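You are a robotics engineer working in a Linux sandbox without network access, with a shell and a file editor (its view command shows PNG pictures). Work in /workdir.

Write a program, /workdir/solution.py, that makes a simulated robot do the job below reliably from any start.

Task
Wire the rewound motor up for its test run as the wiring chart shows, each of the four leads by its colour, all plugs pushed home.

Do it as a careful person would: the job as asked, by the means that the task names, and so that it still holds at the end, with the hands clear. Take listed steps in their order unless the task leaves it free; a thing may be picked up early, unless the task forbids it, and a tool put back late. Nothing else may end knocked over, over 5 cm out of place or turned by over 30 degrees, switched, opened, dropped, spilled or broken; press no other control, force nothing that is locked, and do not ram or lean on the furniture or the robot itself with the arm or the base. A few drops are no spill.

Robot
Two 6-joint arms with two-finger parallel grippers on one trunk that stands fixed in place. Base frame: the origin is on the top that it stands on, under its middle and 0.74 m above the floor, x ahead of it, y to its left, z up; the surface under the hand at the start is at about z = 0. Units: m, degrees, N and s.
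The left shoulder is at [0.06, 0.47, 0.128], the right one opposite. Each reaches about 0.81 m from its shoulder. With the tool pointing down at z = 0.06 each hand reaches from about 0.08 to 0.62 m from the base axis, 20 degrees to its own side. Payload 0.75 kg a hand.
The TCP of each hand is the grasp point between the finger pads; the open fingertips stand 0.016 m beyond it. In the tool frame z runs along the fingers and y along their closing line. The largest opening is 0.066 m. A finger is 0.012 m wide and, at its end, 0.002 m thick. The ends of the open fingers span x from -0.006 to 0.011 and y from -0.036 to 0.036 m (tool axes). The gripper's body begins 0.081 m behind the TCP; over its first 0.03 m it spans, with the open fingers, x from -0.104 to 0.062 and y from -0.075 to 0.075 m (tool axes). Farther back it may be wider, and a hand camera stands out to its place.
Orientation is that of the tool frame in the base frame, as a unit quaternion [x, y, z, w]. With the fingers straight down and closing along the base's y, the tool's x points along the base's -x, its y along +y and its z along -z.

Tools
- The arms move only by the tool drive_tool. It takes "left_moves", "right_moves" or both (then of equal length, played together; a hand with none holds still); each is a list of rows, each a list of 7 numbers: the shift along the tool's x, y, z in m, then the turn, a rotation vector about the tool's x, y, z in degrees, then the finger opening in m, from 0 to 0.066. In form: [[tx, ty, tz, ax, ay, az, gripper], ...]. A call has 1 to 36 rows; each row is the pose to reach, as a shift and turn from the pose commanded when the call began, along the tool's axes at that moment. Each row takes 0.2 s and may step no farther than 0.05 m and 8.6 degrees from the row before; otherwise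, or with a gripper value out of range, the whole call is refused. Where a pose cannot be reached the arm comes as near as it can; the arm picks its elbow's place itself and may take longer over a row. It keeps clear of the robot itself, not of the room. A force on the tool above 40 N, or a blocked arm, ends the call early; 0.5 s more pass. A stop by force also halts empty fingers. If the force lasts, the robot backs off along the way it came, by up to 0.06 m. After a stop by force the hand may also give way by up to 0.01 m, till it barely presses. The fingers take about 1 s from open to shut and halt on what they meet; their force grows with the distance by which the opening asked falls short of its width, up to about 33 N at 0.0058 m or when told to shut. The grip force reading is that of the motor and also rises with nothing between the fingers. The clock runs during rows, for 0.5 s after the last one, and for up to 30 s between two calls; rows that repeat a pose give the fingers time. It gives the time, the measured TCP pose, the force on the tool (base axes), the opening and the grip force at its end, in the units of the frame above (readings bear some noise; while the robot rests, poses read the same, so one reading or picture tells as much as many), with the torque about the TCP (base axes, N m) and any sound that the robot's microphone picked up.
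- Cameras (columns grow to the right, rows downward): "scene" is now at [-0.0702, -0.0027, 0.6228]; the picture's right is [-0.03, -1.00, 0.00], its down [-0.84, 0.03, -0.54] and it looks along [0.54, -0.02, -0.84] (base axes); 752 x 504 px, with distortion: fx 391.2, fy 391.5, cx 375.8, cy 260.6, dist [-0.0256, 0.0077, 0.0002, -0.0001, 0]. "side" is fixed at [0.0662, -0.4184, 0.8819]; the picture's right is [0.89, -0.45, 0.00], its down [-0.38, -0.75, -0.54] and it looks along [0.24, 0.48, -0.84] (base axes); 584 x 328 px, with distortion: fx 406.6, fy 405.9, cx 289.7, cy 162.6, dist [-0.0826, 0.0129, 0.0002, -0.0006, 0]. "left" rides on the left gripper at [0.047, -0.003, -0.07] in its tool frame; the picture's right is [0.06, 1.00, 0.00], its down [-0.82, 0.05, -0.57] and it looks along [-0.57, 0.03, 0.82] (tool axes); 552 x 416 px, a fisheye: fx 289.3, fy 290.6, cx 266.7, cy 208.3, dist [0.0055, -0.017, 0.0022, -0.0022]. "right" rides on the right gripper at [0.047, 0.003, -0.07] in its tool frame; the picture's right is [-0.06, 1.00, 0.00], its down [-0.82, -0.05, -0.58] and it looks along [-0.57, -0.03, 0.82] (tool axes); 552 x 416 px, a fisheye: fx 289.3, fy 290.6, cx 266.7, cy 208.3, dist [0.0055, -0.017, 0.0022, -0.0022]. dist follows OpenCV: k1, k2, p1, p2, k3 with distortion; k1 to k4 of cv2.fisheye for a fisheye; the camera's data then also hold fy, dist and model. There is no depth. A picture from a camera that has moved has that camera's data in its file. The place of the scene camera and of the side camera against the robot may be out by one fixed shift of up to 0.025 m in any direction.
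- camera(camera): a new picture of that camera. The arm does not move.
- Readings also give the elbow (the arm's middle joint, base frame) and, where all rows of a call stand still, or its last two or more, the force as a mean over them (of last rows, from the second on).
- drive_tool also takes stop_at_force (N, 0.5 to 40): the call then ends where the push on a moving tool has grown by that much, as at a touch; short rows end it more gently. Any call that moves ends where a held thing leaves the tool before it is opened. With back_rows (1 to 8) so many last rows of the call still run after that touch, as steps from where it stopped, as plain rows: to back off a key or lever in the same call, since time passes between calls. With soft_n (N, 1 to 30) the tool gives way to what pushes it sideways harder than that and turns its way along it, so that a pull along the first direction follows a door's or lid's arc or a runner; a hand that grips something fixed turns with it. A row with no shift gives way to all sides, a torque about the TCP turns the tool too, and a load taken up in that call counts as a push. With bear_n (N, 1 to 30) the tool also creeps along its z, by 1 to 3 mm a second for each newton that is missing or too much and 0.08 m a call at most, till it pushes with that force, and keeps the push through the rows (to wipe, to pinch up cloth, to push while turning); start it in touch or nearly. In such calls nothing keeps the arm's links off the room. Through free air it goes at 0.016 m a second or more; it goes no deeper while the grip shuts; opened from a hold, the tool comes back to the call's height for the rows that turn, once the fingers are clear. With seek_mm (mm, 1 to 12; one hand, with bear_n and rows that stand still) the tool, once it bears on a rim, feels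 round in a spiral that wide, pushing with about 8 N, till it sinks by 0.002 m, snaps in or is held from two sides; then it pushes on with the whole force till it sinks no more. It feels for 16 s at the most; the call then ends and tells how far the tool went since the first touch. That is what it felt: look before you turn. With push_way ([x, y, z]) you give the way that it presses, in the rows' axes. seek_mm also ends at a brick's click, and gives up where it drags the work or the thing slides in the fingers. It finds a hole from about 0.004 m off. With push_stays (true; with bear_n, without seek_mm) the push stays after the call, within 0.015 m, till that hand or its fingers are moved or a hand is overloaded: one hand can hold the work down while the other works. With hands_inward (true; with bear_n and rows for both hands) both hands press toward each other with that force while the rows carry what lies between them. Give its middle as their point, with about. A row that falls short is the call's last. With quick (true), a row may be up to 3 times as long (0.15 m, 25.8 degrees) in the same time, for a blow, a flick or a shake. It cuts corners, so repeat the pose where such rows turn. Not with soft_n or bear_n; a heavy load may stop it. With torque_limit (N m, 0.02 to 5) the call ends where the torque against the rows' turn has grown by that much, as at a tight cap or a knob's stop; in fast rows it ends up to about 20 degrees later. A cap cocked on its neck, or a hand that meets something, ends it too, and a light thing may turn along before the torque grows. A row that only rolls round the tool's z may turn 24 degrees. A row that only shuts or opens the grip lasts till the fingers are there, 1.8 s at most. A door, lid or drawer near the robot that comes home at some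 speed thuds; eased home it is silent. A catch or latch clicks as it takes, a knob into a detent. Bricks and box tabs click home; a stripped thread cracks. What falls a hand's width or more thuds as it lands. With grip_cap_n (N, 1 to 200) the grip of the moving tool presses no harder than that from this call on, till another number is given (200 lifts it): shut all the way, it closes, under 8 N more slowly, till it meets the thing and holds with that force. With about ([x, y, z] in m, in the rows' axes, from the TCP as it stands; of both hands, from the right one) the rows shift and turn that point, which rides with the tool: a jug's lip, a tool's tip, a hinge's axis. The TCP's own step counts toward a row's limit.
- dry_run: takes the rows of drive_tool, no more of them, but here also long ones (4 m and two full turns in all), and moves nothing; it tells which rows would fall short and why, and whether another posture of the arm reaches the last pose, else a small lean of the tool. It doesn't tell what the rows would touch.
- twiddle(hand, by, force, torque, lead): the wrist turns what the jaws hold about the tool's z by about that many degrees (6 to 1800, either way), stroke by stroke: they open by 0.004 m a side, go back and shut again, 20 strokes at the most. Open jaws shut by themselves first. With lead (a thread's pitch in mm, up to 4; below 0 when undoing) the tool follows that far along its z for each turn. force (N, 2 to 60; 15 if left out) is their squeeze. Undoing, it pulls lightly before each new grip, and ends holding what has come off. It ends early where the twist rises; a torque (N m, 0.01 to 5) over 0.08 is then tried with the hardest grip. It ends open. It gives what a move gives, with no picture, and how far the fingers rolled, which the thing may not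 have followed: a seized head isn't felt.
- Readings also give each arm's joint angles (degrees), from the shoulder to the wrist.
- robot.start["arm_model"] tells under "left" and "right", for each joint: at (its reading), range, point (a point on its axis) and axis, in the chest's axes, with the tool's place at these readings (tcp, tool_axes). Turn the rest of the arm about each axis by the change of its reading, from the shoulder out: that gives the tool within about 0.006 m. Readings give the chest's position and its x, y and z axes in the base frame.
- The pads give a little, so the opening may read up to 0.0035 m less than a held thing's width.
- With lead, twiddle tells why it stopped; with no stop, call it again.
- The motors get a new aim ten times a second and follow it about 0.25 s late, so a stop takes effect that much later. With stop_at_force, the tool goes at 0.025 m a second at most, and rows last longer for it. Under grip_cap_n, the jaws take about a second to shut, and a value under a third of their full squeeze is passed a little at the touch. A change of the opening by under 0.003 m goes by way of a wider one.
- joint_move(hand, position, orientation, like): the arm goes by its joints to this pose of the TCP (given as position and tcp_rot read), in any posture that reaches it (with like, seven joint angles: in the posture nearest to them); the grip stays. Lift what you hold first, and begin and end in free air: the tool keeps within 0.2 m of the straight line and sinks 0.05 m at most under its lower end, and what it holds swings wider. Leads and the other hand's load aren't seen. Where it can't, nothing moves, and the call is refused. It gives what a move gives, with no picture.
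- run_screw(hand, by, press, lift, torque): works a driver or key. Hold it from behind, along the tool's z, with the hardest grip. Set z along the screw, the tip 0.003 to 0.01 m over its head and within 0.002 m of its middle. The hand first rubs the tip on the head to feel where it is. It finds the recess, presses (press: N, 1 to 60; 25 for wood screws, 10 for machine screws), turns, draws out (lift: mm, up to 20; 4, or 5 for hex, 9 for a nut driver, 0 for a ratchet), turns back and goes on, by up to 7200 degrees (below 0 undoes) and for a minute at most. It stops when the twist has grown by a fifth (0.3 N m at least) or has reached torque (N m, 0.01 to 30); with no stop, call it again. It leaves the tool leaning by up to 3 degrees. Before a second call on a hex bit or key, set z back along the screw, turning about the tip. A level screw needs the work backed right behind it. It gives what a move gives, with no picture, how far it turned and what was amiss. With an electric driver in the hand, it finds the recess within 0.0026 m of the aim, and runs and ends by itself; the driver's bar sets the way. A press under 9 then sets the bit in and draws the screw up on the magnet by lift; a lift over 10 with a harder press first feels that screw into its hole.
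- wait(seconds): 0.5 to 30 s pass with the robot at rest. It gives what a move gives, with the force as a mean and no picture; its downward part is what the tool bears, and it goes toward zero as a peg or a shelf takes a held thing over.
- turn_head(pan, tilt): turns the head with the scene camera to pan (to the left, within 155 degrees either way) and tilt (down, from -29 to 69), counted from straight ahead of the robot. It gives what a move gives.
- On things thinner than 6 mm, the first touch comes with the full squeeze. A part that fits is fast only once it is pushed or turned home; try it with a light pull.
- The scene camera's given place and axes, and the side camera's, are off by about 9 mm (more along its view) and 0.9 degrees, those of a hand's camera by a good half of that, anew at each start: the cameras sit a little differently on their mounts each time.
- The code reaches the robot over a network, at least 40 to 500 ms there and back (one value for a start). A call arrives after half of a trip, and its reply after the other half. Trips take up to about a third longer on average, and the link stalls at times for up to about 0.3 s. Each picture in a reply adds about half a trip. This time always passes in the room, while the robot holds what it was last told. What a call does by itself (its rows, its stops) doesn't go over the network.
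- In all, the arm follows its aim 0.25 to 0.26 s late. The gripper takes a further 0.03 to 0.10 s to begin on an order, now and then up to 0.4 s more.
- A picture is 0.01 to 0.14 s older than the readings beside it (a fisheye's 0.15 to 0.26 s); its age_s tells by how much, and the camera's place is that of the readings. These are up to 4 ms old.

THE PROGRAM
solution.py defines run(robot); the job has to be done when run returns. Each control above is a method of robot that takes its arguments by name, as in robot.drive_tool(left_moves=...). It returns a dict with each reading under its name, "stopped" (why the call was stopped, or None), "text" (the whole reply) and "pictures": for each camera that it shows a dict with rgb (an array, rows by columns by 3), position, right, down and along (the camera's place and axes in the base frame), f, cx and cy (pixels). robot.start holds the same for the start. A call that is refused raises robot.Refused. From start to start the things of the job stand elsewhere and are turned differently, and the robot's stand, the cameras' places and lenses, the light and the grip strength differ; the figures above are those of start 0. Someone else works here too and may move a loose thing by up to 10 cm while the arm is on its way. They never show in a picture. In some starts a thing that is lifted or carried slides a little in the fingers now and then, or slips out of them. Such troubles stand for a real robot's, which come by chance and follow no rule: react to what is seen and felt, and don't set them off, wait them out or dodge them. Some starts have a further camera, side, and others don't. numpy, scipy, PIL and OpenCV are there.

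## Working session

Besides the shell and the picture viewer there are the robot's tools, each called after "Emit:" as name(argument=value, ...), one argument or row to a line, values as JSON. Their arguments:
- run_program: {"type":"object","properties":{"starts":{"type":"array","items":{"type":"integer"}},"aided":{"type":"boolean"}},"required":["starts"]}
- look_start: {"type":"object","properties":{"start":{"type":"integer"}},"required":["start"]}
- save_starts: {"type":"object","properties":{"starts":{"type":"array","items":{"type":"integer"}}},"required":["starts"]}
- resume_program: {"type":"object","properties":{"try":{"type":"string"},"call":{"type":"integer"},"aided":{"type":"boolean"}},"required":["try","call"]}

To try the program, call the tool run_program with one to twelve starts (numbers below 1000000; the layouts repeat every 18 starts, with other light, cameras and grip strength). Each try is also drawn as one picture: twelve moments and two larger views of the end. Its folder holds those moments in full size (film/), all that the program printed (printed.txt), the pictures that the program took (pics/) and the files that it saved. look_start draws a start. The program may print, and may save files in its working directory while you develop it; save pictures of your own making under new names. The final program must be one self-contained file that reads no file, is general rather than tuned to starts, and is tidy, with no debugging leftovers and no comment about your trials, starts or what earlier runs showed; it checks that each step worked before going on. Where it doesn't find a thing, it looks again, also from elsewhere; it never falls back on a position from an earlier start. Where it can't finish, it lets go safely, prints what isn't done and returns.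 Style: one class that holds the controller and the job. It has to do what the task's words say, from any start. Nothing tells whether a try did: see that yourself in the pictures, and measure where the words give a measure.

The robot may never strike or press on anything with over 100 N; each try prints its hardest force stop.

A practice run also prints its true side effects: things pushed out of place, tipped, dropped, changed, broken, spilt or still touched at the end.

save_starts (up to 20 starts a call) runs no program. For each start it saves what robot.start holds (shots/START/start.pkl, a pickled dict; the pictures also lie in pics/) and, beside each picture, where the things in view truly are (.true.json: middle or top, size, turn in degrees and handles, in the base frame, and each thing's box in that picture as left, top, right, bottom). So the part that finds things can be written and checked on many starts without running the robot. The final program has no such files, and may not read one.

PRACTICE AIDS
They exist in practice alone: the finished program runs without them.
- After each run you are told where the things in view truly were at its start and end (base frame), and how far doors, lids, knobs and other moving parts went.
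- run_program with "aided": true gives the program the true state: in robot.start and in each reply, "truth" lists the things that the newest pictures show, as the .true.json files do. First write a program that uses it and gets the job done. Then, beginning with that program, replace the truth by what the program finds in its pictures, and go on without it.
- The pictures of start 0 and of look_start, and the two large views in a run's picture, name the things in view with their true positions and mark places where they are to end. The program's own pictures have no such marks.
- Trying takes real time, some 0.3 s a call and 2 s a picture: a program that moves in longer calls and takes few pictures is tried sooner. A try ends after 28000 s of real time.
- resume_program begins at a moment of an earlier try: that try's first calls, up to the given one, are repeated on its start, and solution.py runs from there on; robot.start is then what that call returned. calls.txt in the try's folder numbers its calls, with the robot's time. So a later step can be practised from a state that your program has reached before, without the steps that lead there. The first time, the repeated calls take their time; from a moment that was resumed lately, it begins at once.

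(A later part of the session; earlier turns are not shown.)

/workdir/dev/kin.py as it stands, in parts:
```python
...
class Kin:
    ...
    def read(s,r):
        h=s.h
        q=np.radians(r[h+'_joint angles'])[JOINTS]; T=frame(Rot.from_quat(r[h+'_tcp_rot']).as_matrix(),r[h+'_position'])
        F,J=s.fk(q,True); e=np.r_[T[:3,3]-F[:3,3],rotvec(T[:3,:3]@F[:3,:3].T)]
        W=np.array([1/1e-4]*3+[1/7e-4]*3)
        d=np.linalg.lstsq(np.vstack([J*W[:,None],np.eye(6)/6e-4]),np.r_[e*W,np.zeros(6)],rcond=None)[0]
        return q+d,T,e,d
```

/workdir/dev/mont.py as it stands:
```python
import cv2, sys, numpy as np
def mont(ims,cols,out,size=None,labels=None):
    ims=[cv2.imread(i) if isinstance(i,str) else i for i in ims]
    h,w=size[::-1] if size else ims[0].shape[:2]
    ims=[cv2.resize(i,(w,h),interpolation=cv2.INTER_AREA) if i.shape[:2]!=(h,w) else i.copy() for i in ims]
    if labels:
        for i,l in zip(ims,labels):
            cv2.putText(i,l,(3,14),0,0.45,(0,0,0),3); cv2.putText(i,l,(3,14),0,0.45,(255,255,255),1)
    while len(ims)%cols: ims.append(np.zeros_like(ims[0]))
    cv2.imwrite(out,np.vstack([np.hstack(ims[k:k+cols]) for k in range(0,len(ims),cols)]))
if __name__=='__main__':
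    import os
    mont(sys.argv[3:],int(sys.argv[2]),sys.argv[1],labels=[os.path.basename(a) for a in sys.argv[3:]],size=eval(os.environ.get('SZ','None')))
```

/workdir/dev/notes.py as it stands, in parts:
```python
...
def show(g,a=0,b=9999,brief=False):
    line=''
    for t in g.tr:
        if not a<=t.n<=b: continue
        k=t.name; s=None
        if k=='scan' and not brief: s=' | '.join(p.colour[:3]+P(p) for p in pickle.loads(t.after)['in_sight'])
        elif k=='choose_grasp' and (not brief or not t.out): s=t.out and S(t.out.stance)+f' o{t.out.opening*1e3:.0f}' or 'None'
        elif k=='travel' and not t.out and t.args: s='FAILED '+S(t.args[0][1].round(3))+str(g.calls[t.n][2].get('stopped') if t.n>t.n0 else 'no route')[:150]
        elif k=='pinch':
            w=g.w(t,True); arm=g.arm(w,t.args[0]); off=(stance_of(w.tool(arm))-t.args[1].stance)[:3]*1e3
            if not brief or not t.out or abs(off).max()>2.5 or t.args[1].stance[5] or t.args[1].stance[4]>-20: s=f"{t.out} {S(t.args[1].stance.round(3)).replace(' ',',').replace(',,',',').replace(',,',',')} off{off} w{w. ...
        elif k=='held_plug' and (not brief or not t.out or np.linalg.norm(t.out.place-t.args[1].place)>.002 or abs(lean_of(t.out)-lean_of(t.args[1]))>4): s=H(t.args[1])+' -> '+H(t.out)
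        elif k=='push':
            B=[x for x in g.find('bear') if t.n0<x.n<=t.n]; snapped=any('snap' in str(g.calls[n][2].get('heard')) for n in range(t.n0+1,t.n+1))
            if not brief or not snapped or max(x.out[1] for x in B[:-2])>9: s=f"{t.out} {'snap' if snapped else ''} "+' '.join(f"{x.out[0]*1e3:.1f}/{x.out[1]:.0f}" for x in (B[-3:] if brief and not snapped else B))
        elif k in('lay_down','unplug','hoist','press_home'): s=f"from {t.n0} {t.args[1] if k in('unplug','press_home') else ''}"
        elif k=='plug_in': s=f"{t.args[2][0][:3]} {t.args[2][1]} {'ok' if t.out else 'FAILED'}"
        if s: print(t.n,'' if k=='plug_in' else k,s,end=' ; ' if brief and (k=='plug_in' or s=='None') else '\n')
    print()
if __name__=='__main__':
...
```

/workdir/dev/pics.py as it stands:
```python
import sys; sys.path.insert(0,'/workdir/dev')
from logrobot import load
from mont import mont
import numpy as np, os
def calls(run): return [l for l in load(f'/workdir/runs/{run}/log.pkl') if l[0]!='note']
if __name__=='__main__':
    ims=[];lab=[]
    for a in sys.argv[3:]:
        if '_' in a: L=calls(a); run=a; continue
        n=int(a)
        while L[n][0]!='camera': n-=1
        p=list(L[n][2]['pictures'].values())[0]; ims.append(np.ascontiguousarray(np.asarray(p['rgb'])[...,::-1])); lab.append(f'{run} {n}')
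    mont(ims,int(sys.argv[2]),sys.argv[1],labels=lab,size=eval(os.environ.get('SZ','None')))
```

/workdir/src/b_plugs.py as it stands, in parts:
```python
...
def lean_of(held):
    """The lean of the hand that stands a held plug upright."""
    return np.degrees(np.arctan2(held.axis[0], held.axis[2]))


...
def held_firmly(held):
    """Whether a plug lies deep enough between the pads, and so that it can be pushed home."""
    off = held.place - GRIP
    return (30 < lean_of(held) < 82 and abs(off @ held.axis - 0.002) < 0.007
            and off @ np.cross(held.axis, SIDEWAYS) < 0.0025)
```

```bash
cd /workdir/dev; python3 - <<'E'
s=open('notes.py').read()
s=s.replace("if s: print(t.n,'' if k=='plug_in' else k,s,end=' ; ' if brief and (k=='plug_in' or s=='None') else '\\n')","if brief and s=='None': print(f'{t.n}?',end=' ')\n        elif s: print(t.n,'' if k=='plug_in' else k,s,end=' ; ' if brief and k=='plug_in' else '\\n')")
s=s.replace("not t.out or np.linalg.norm(t.out.place-t.args[1].place)>.002 or abs(lean_of(t.out)-lean_of(t.args[1]))>4)","(t.kw if not t.out else not held_firmly(t.out) or np.linalg.norm(t.out.place-t.args[1].place)>.004 or abs(lean_of(t.out)-lean_of(t.args[1]))>12))")
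s=s.replace("abs(off).max()>2.5 or t.args[1].stance[5] or t.args[1].stance[4]>-20","abs(off).max()>3.5 or abs(t.args[1].stance[5])>10").replace("B[:-2])>9","B[:-2])>14")
open('notes.py','w').write(s)
E
python3 notes.py 016 -b | cut -c1-330
```

```text
# 016_start39
57  sup red ok ; 63? 69? 75? 78? 80? 82? 86? 88? 90? 92? 94? 96? 98? 100? 113 unplug from 100 ('supply', 'red')
116 hoist from 113 
140  sup red ok ; 178  mot red ok ; 216  sup black ok ; 257  mot black ok ; 293  cap yellow ok ; 307 held_plug [ 4.4  0.  12.6] l58.0 a0 -> None
311 lay_down from 307 Traceback (most recent call last):
  File "/workdir/dev/notes.py", line 24, in <module>
    for r in ([x[0]] if '_' in x[0] else runs(x[0])): print('#',r); show(Log(r),*map(int,x[1:]),brief='-b' in sys.argv)
                                                                    ~~~~^^^^^^^^^^^^^^^^^^^^^^^^^^^^^^^^^^^^^^^^^^^^^^^
  File "/workdir/dev/notes.py", line 16, in show
    if not brief or not snapped or max(x.out[1] for x in B[:-2])>14: s=f"{t.out} {'snap' if snapped else ''} "+' '.join(f"{x.out[0]*1e3:.1f}/{x.out[1]:.0f}" for x in (B[-3:] if brief and not snapped else B))
                                                                                                               ~~~~~~~~^^^^^^^^^^^^^^^^^^^^^^^^^^^^^^^^^^^^^^^^^^^^^^^^^^^^^^^^^^^^^^^^^^^^^^^^^^^^^^^^^^^^^^^^
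  File "/workdir/dev/notes.py", line 16, in <genexpr>
    if not brief or not snapped or max(x.out[1] for x in B[:-2])>14: s=f"{t.out} {'snap' if snapped else ''} "+' '.join(f"{x.out[0]*1e3:.1f}/{x.out[1]:.0f}" for x in (B[-3:] if brief and not snapped else B))
                                                                                                                          ^^^^^^^^^^^^^^^^^^
TypeError: unsupported format string passed to numpy.ndarray.__format__
```

```bash
cd /workdir/dev; python3 - <<'E'
s=open('notes.py').read()
s=s.replace('''f"{x.out[0]*1e3:.1f}/{x.out[1]:.0f}" for x in (B[-3:] if brief and not snapped else B))''','''f"{(x.args[2][:3]+x.out[0]-t.args[3][:3])*1e3}/{x.out[1]:.0f}" for x in (B[-3:-2] if brief else B))''')
open('notes.py','w').write(s)
E
python3 notes.py 016 -b | cut -c1-330
```

```text
# 016_start39
57  sup red ok ; 63? 69? 75? 78? 80? 82? 86? 88? 90? 92? 94? 96? 98? 100? 113 unplug from 100 ('supply', 'red')
116 hoist from 113 
140  sup red ok ; 178  mot red ok ; 216  sup black ok ; 257  mot black ok ; 293  cap yellow ok ; 307 held_plug [ 4.4  0.  12.6] l58.0 a0 -> None
311 lay_down from 307 
339 push False  [ 0.7  1.1 13.9]/5
357  mot yellow ok ; 394  cap blue ok ; 434 push True  [-1.6 -0.2  8.3]/18
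436  mot blue ok ; 454 press_home from 436 ('motor', 'blue')

# 016_start43
55  sup red ok ; 91  mot red ok ; 130 push True  [ 1.  -0.2  2.6]/18
132  sup black ok ; 150 push True  [ 0.4 -0.1  1.2]/17
152 press_home from 132 ('supply', 'black')
158? 166? 170? 176? 184? 192? 194? 196? 198? 200? 202? 204? 206? 217 unplug from 206 ('supply', 'black')
220 hoist from 217 
233 push False  [ 1.2 -0.3 12.6]/3
243 push False  [ 1.5 -0.7 12.8]/4
261  sup black ok ; 276 held_plug [ 3.6 -0.  12.8] l62.8 a0 -> [ 4.7  0.5 12.2] l47.3 a8
291 push False  [ 0.3 -0.9 12. ]/5
302 push False  [ 0.2  0.2 11.9]/5
323  mot black ok ; 358  cap yellow ok ; 394  mot yellow ok ; 431  cap blue ok ; 438? 452 held_plug [ 3.1 -0.  10.1] l88.7 a0 -> [ 4.6 -0.3 10.3] l74.9 a7
477  mot blue ok ; 
# 016_start45
55  sup red ok ; 61? 65? 69? 71? 73? 75? 79? 81? 83? 85? 87? 89? 91? 93? 106 unplug from 93 ('supply', 'red')
109 hoist from 106 
123 push False  [ 0.7 -0.9 12.4]/5
135 push False  [ 0.3 -0.1 11.7]/5
146 push False  [ 0.7 -0.9 12.6]/4
157 push False  [ 1.3 -1.6 11.9]/5
175 push True  [ 1.6 -0.6  9.8]/17
177  sup red ok ; 184 press_home from 177 ('supply', 'red')
199 held_plug [ 4. -0. 12.] l63.2 a0 -> [ 3.8  0.7 11.7] l47.7 a7
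214 push False  [ 0.2 -0.2 11.5]/3
225 push False  [ 0.4 -0.7 10.9]/4
236 push False  [ 0.6 -0.7 11.9]/4
247 push False  [ 1.8 -0.4 11.5]/3
259 push False  [ 0.7  0.3 10.4]/4
270 push False  [ 0.3  0.1 11.7]/4
271  sup red FAILED ; 276 lay_down from 271 
316  sup red ok ; 347 push False  [ 0.4 -0.8 13.6]/4
357 push False  [ 0.4 -1.2 13.7]/5
377  mot red ok ; 414  sup black ok ; 452 push True  [0.5 0.8 5.3]/18
454  mot black ok ; 469 press_home from 454 ('motor', 'black')
509  cap yellow ok ; 548  mot yellow ok ; 587 push True snap [-0.5 -0.3  1.4]/14
589  cap blue ok ; 624  mot blue ok ; 
# 016_start47
15 travel FAILED [285. -71. 128.  -0.  -6.   0.]no route
54  sup red ok ; 91  mot red ok ; 128  sup black ok ; 162  mot black ok ; 177 held_plug [ 4.8 -0.  11.6] l92.7 a0 -> [ 2.6 -0.2 10.8] l92.6 a6
181 lay_down from 177 
221  cap yellow ok ; 261  mot yellow ok ; 261 travel FAILED [ 155. -297.  204.   -0.  -20.    0.]no route
261 travel FAILED [ 113. -297.  208.   -0.   -8.    0.]no route
276 travel FAILED [ 239.  -255.   105.     8.1   54.8    0. ]no route
276  cap blue FAILED ; 280 lay_down from 276 
292 pinch True [,335.,-371.,,4.,-6.6,-30.,,0.,] off[-0.3 -4.5  2. ] w10.9
294 travel FAILED [ 239.  -255.   107.     8.1   58.6    0. ]no route
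294  cap blue FAILED ; 298 lay_down from 294 
313 travel FAILED [ 239.  -255.   105.     8.1   56.     0. ]no route
313  cap blue FAILED ; 317 lay_down from 313 
330 travel FAILED [ 239.  -256.   105.     8.1   54.6    0. ]no route
330  cap blue FAILED ; 334 lay_down from 330 
347 travel FAILED [ 240.  -255.   105.     8.1   54.8    0. ]no route
347  cap blue FAILED ; 351 lay_down from 347 
364 travel FAILED [ 239.  -255.   102.     8.2   55.1    0. ]no route
364  cap blue FAILED ; 368 lay_down from 364 
407  cap blue ok ; 444  mot blue ok ; 446 travel FAILED [ 221. -245.   90.   15.   38.    0.]no route
446 travel FAILED [ 229. -264.  110.   35.   28.    0.]no route

# 016_start900002
56  sup red ok ; 67 unplug from 56 ('supply', 'red')
70 hoist from 67 
70 travel FAILED [241.  217.  105.   -7.5  55.    0. ]no route
70  sup red FAILED ; 74 lay_down from 70 
114  sup red ok ; 153  mot red ok ; 183 push False  [ 0.3 -0.7 13.7]/6
205  sup black ok ; 217 unplug from 205 ('supply', 'black')
220 hoist from 217 
220 travel FAILED [242.  175.  105.   -7.7  55.    0. ]no route
220  sup black FAILED ; 225 lay_down from 220 
260  sup black ok ; 260 travel FAILED [487. 260. 207.  -0. -20.   0.]no route
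300  mot black ok ; 339  cap yellow ok ; 349 unplug from 339 ('capacitor', 'yellow')
352 hoist from 349 
373  cap yellow ok ; 387 held_plug [ 4.1 -0.  12. ] l92.4 a0 -> [ 2.7 -0.2 11.8] l90.8 a6
391 lay_down from 387 
424  mot yellow ok ; 461  cap blue ok ; 473 unplug from 461 ('capacitor', 'blue')
476 hoist from 473 
490 push False  [ 0.8  0.5 12.3]/4
511  cap blue ok ; 525 pinch True [,225.,-154.,,6.,47.4,0.,-30.,] off[-0.7  1.3  4.3] w10.1
527 held_plug [ 3.5  0.  16. ] l89.9 a0 -> [ 3.5 -0.9 15.8] l92.9 a6
531 lay_down from 527 
545 held_plug [ 3.  0. 12.] l68.0 a0 -> [ 4.  -0.3 11. ] l53.5 a9
566  mot blue ok ; 
# 016_start900004
58  sup red ok ; 70 unplug from 58 ('supply', 'red')
70 hoist from 70 
96  sup red ok ; 110 held_plug [ 4.   0.  11.8] l88.8 a0 -> [ 3.7  0.2 11.7] l76.1 a7
133 push True  [ 0.9 -0.8  6.5]/17
135  mot red ok ; 152 press_home from 135 ('motor', 'red')
155? 196  sup black ok ; 206 unplug from 196 ('supply', 'black')
206 hoist from 206 
231  sup black ok ; 245 held_plug [ 5.  -0.  11.8] l74.1 a0 -> [ 3.8  0.  11.4] l59.9 a6
270 push True  [ 3.  -0.3  3.5]/18
272  mot black ok ; 288 press_home from 272 ('motor', 'black')
325  cap yellow ok ; 338 unplug from 325 ('capacitor', 'yellow')
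340 hoist from 338 
362  cap yellow ok ; 376  mot yellow FAILED ; 380 lay_down from 376 
415  mot yellow ok ; 454  cap blue ok ; 464 unplug from 454 ('capacitor', 'blue')
466 hoist from 464 
481 push False  [ 0.3 -0.2 11.9]/5
503 push True snap [ 2.  -0.2 -1. ]/15
505  cap blue ok ; 519 held_plug [ 2.8 -0.  10.6] l92.5 a0 -> [ 3.9 -0.1 10.3] l93.9 a7
524 lay_down from 519 
537 held_plug [ 3.1  0.  10.9] l92.0 a0 -> [ 3.4 -0.2 10.7] l92.1 a8
541 lay_down from 537 
555 held_plug [ 3.  -0.  11.4] l91.6 a0 -> [ 3.8 -0.2 11.5] l90.5 a7
559 lay_down from 555 
573 held_plug [ 2.9  0.  10.5] l92.1 a0 -> [ 3.  -0.2 10.6] l92.2 a6
577 lay_down from 573 
590 held_plug [ 3.  -0.  11.2] l93.2 a0 -> [ 3.9 -0.2 11.2] l93.6 a6
594 lay_down from 590 
607 held_plug [ 2.5  0.  10.6] l91.4 a0 -> [ 3.  -0.2 10.7] l91.6 a7
611 lay_down from 607 
624 held_plug [ 3.  -0.  11.7] l93.0 a0 -> [ 3.6 -0.2 11.5] l92.6 a7
628 lay_down from 624 
641 held_plug [ 3.8 -0.  11.5] l92.5 a0 -> [ 4.2 -0.1 11.8] l93.2 a6
645 lay_down from 641 
645 travel FAILED [167.  -1.  90.  15.  38.   0.]no route
671 held_plug [ 3.  -0.  11.6] l92.7 a0 -> [ 3.7 -0.1 11.4] l92.8 a6
675 lay_down from 671 
688 held_plug [ 3.8  0.  11.5] l91.8 a0 -> [ 3.9 -0.1 11.5] l91.5 a6
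692 lay_down from 688 
706 held_plug [ 3.5  0.  11.1] l92.4 a0 -> [ 3.9 -0.2 10.8] l93.3 a6
710 lay_down from 706 
725 held_plug [ 2.3 -0.  10.6] l92.8 a0 -> [ 2.7 -0.2 10.6] l92.1 a7
729 lay_down from 725 
743 held_plug [ 2.8  0.  10.7] l92.4 a0 -> [ 3.7 -0.2 10.8] l92.0 a6
747 lay_down from 743 
760 held_plug [ 2.9 -0.  10.7] l92.7 a0 -> [ 3.6 -0.1 10.7] l91.2 a6
764 lay_down from 760 
777 held_plug [ 2.9  0.  11.4] l92.3 a0 -> [ 3.2 -0.2 11.2] l91.8 a8
781 lay_down from 777 
794 held_plug [ 3.  -0.  11.3] l92.2 a0 -> [ 3.3 -0.2 11.3] l92.9 a6
798 lay_down from 794 
812 held_plug [ 0.3 -0.  10.6] l92.4 a0 -> [ 1.3 -0.2 10.4] l92.5 a7
816 lay_down from 812 
829 held_plug [ 4.1 -0.  11.1] l92.2 a0 -> [ 4.  -0.1 11.2] l92.3 a6
833 lay_down from 829 
833 travel FAILED [167.  -1.  90.  15.  38.   0.]no route
859 held_plug [ 3.2  0.  11.4] l92.4 a0 -> [ 3.7 -0.1 11.4] l94.1 a6
863 lay_down from 859 
876 held_plug [ 4.   0.  10.6] l92.8 a0 -> [ 3.5 -0.2 10.5] l92.8 a7
880 lay_down from 876 
894 held_plug [ 2.2  0.  10.5] l91.6 a0 -> [ 2.6 -0.2 10.7] l92.0 a7
898 lay_down from 894 
911 held_plug [ 6.4 -0.  12.2] l94.2 a0 -> [ 5.8 -0.1 12. ] l93.1 a6
915 lay_down from 911 
928 held_plug [ 5.  -0.  12.7] l92.5 a0 -> [ 4.6 -0.2 12.6] l92.7 a6
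932 lay_down from 928 
945 held_plug [ 5.5 -0.  11.9] l93.5 a0 -> [ 5.8 -0.2 11.5] l94.1 a6
949 lay_down from 945 
962 held_plug [ 3.9 -0.  11.1] l92.7 a0 -> [ 3.5 -0.1 11.1] l93.1 a6
966 lay_down from 962 
980 held_plug [ 5.2 -0.  12. ] l92.5 a0 -> [ 5.  -0.2 12.2] l92.4 a6
984 lay_down from 980 
997 held_plug [ 3.1  0.  11.1] l89.4 a0 -> [-0.9 -0.2 11.6] l91.0 a7
1001 lay_down from 997 
1014 held_plug [ 3.6 -0.  11.2] l93.3 a0 -> [ 4.1 -0.2 11. ] l92.0 a7
1018 lay_down from 1014 
1018 travel FAILED [166.  -1.  90.  15.  38.   0.]no route
```

```bash
cd /workdir/dev; python3 notes.py 016_start39 58 80 | cut -c1-200; python3 notes.py 016_start43 153 178 | cut -c1-200;python3 notes.py 016_start45 56 66 | cut -c1-200; python3 notes.py 016_start900004 506 542 | cut -c1-200; cd ..;  python3 dev/pics.py v/a.png 3 016_start39 63 307 016_start43 158 166 016_start45 61 016_start900004 526
```

```text
# 016_start39
60 scan red[301.4 255.4   5.8] y-97 d3 s0.63 a0.86 | bla[296.  407.5   6. ] y-18 d-0 s0.95 a1.00 | bla[282.9 367.7   5.9] y-18 d-1 s0.88 a0.97
60 choose_grasp [301.3 254.5   5.3 -97.2   0.   10. ] o26
63 choose_grasp None
66 scan red[305.7 256.    5.8] y-82 d2 s0.63 a0.86 | bla[283.5 368.3   5.7] y-18 d0 s0.96 a1.00 | bla[296.8 408.    5.9] y-19 d1 s0.94 a1.00
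66 choose_grasp [305.8 255.    5.3 -82.3   0.  -10. ] o26
69 choose_grasp None
72 scan red[305.5 255.6   5.8] y-84 d2 s0.60 a0.89 | bla[283.4 367.9   5.8] y-18 d1 s0.95 a1.00 | bla[296.7 407.6   5.9] y-19 d1 s0.85 a1.00
72 choose_grasp [305.6 254.6   5.3 -83.9   0.  -10. ] o26
75 choose_grasp None
78 scan red[305.9 255.6   5.7] y-84 d2 s0.62 a0.91 | bla[297.  407.7   5.8] y-18 d0 s0.97 a1.00 | bla[284.  367.9   5.8] y-19 d1 s0.94 a1.00
78 choose_grasp None
80 scan red[309.4 253.7   6.1] y-63 d0 s0.59 a0.89 | bla[281.4 368.    5.7] y-18 d0 s0.84 a0.91
80 choose_grasp None

# 016_start43
154 scan bla[234.2 239.7   6.1] y-2 d0 s0.68 a0.83 | bla[448.5 249.4   5.9] y-156 d2 s0.68 a0.83
154 choose_grasp [ 447.6  249.     5.4 -155.6  -25.     0. ] o26
158 choose_grasp None
162 scan bla[234.5 239.9   6.1] y-3 d2 s0.69 a0.91 | bla[441.2 252.4   5.9] y-153 d0 s0.54 a0.86
162 choose_grasp [235.5 239.8   5.6  -2.7   0.  -20. ] o26
164 scan bla[233.1 239.8   5.7] y-4 d0 s0.56 a0.63
164 choose_grasp [234.1 239.7   5.2  -4.    0.  -20. ] o26
166 choose_grasp None
168 scan bla[234.1 240.3   6. ] y-2 d1 s0.68 a0.86
168 choose_grasp [235.1 240.2   5.5  -2.1   0.  -20. ] o26
170 choose_grasp None
172 scan bla[234.3 240.4   6.1] y-3 d2 s0.53 a0.91 | bla[439.7 252.4   6.1] y-151 d-1 s0.43 a0.86
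172 choose_grasp [ 438.9  251.9    5.6 -151.3  -25.     0. ] o26
176 choose_grasp None

# 016_start45
58 scan red[294.4 251.    6.1] y-71 d0 s0.74 a0.69 | bla[201.3 352.7   6. ] y-29 d0 s0.49 a0.63
58 choose_grasp [294.8 250.1   5.6 -71.5   0.  -20. ] o26
61 choose_grasp None
63 scan red[296.6 252.1   6. ] y-64 d0 s0.70 a0.60 | bla[195.1 356.7   6. ] y-29 d-1 s0.95 a0.97 | bla[175.6 319.4   5.9] y-28 d0 s0.67 a0.83
63 choose_grasp [297.1 251.2   5.5 -63.9   0.  -20. ] o26
65 choose_grasp None

# 016_start900004
508 scan blu[ 178.5 -220.2    6.2] y64 d0 s0.83 a0.94
508 choose_grasp [ 179.  -219.3    5.7   63.7    0.     0. ] o26
510 scan blu[ 179.4 -218.9    6.3] y64 d-1 s0.86 a0.69
510 choose_grasp [ 179.8 -218.     5.8   63.8    0.     0. ] o26
512 scan blu[ 178.9 -220.5    5.6] y64 d-2 s0.81 a0.89
512 choose_grasp [ 179.3 -219.6    5.1   64.2    0.     0. ] o26
517 pinch True [,179.,-220.,,5.,64.2,0.,,0.,] off[-0.4  0.  -0.9] w10.6
519 held_plug [ 2.8 -0.  10.6] l92.5 a0 -> [ 3.9 -0.1 10.3] l93.9 a7
524 lay_down from 519 
526 scan blu[ 150.9 -247.8    6.1] y54 d0 s0.92 a0.91
526 choose_grasp [ 151.5 -247.     5.6   54.1    0.     0. ] o26
528 scan blu[ 151.2 -247.3    5.4] y54 d-2 s0.89 a0.77
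528 choose_grasp [ 151.8 -246.5    4.9   54.1    0.     0. ] o26
530 scan blu[ 151.4 -247.4    5.3] y55 d-2 s0.89 a0.77
530 choose_grasp [ 152.  -246.6    4.8   54.8    0.     0. ] o26
535 pinch True [,152.,-247.,,5.,54.8,0.,,0.,] off[ 0.8 -0.5 -0.6] w10.7
537 held_plug [ 3.1  0.  10.9] l92.0 a0 -> [ 3.4 -0.2 10.7] l92.1 a8
541 lay_down from 537 
```

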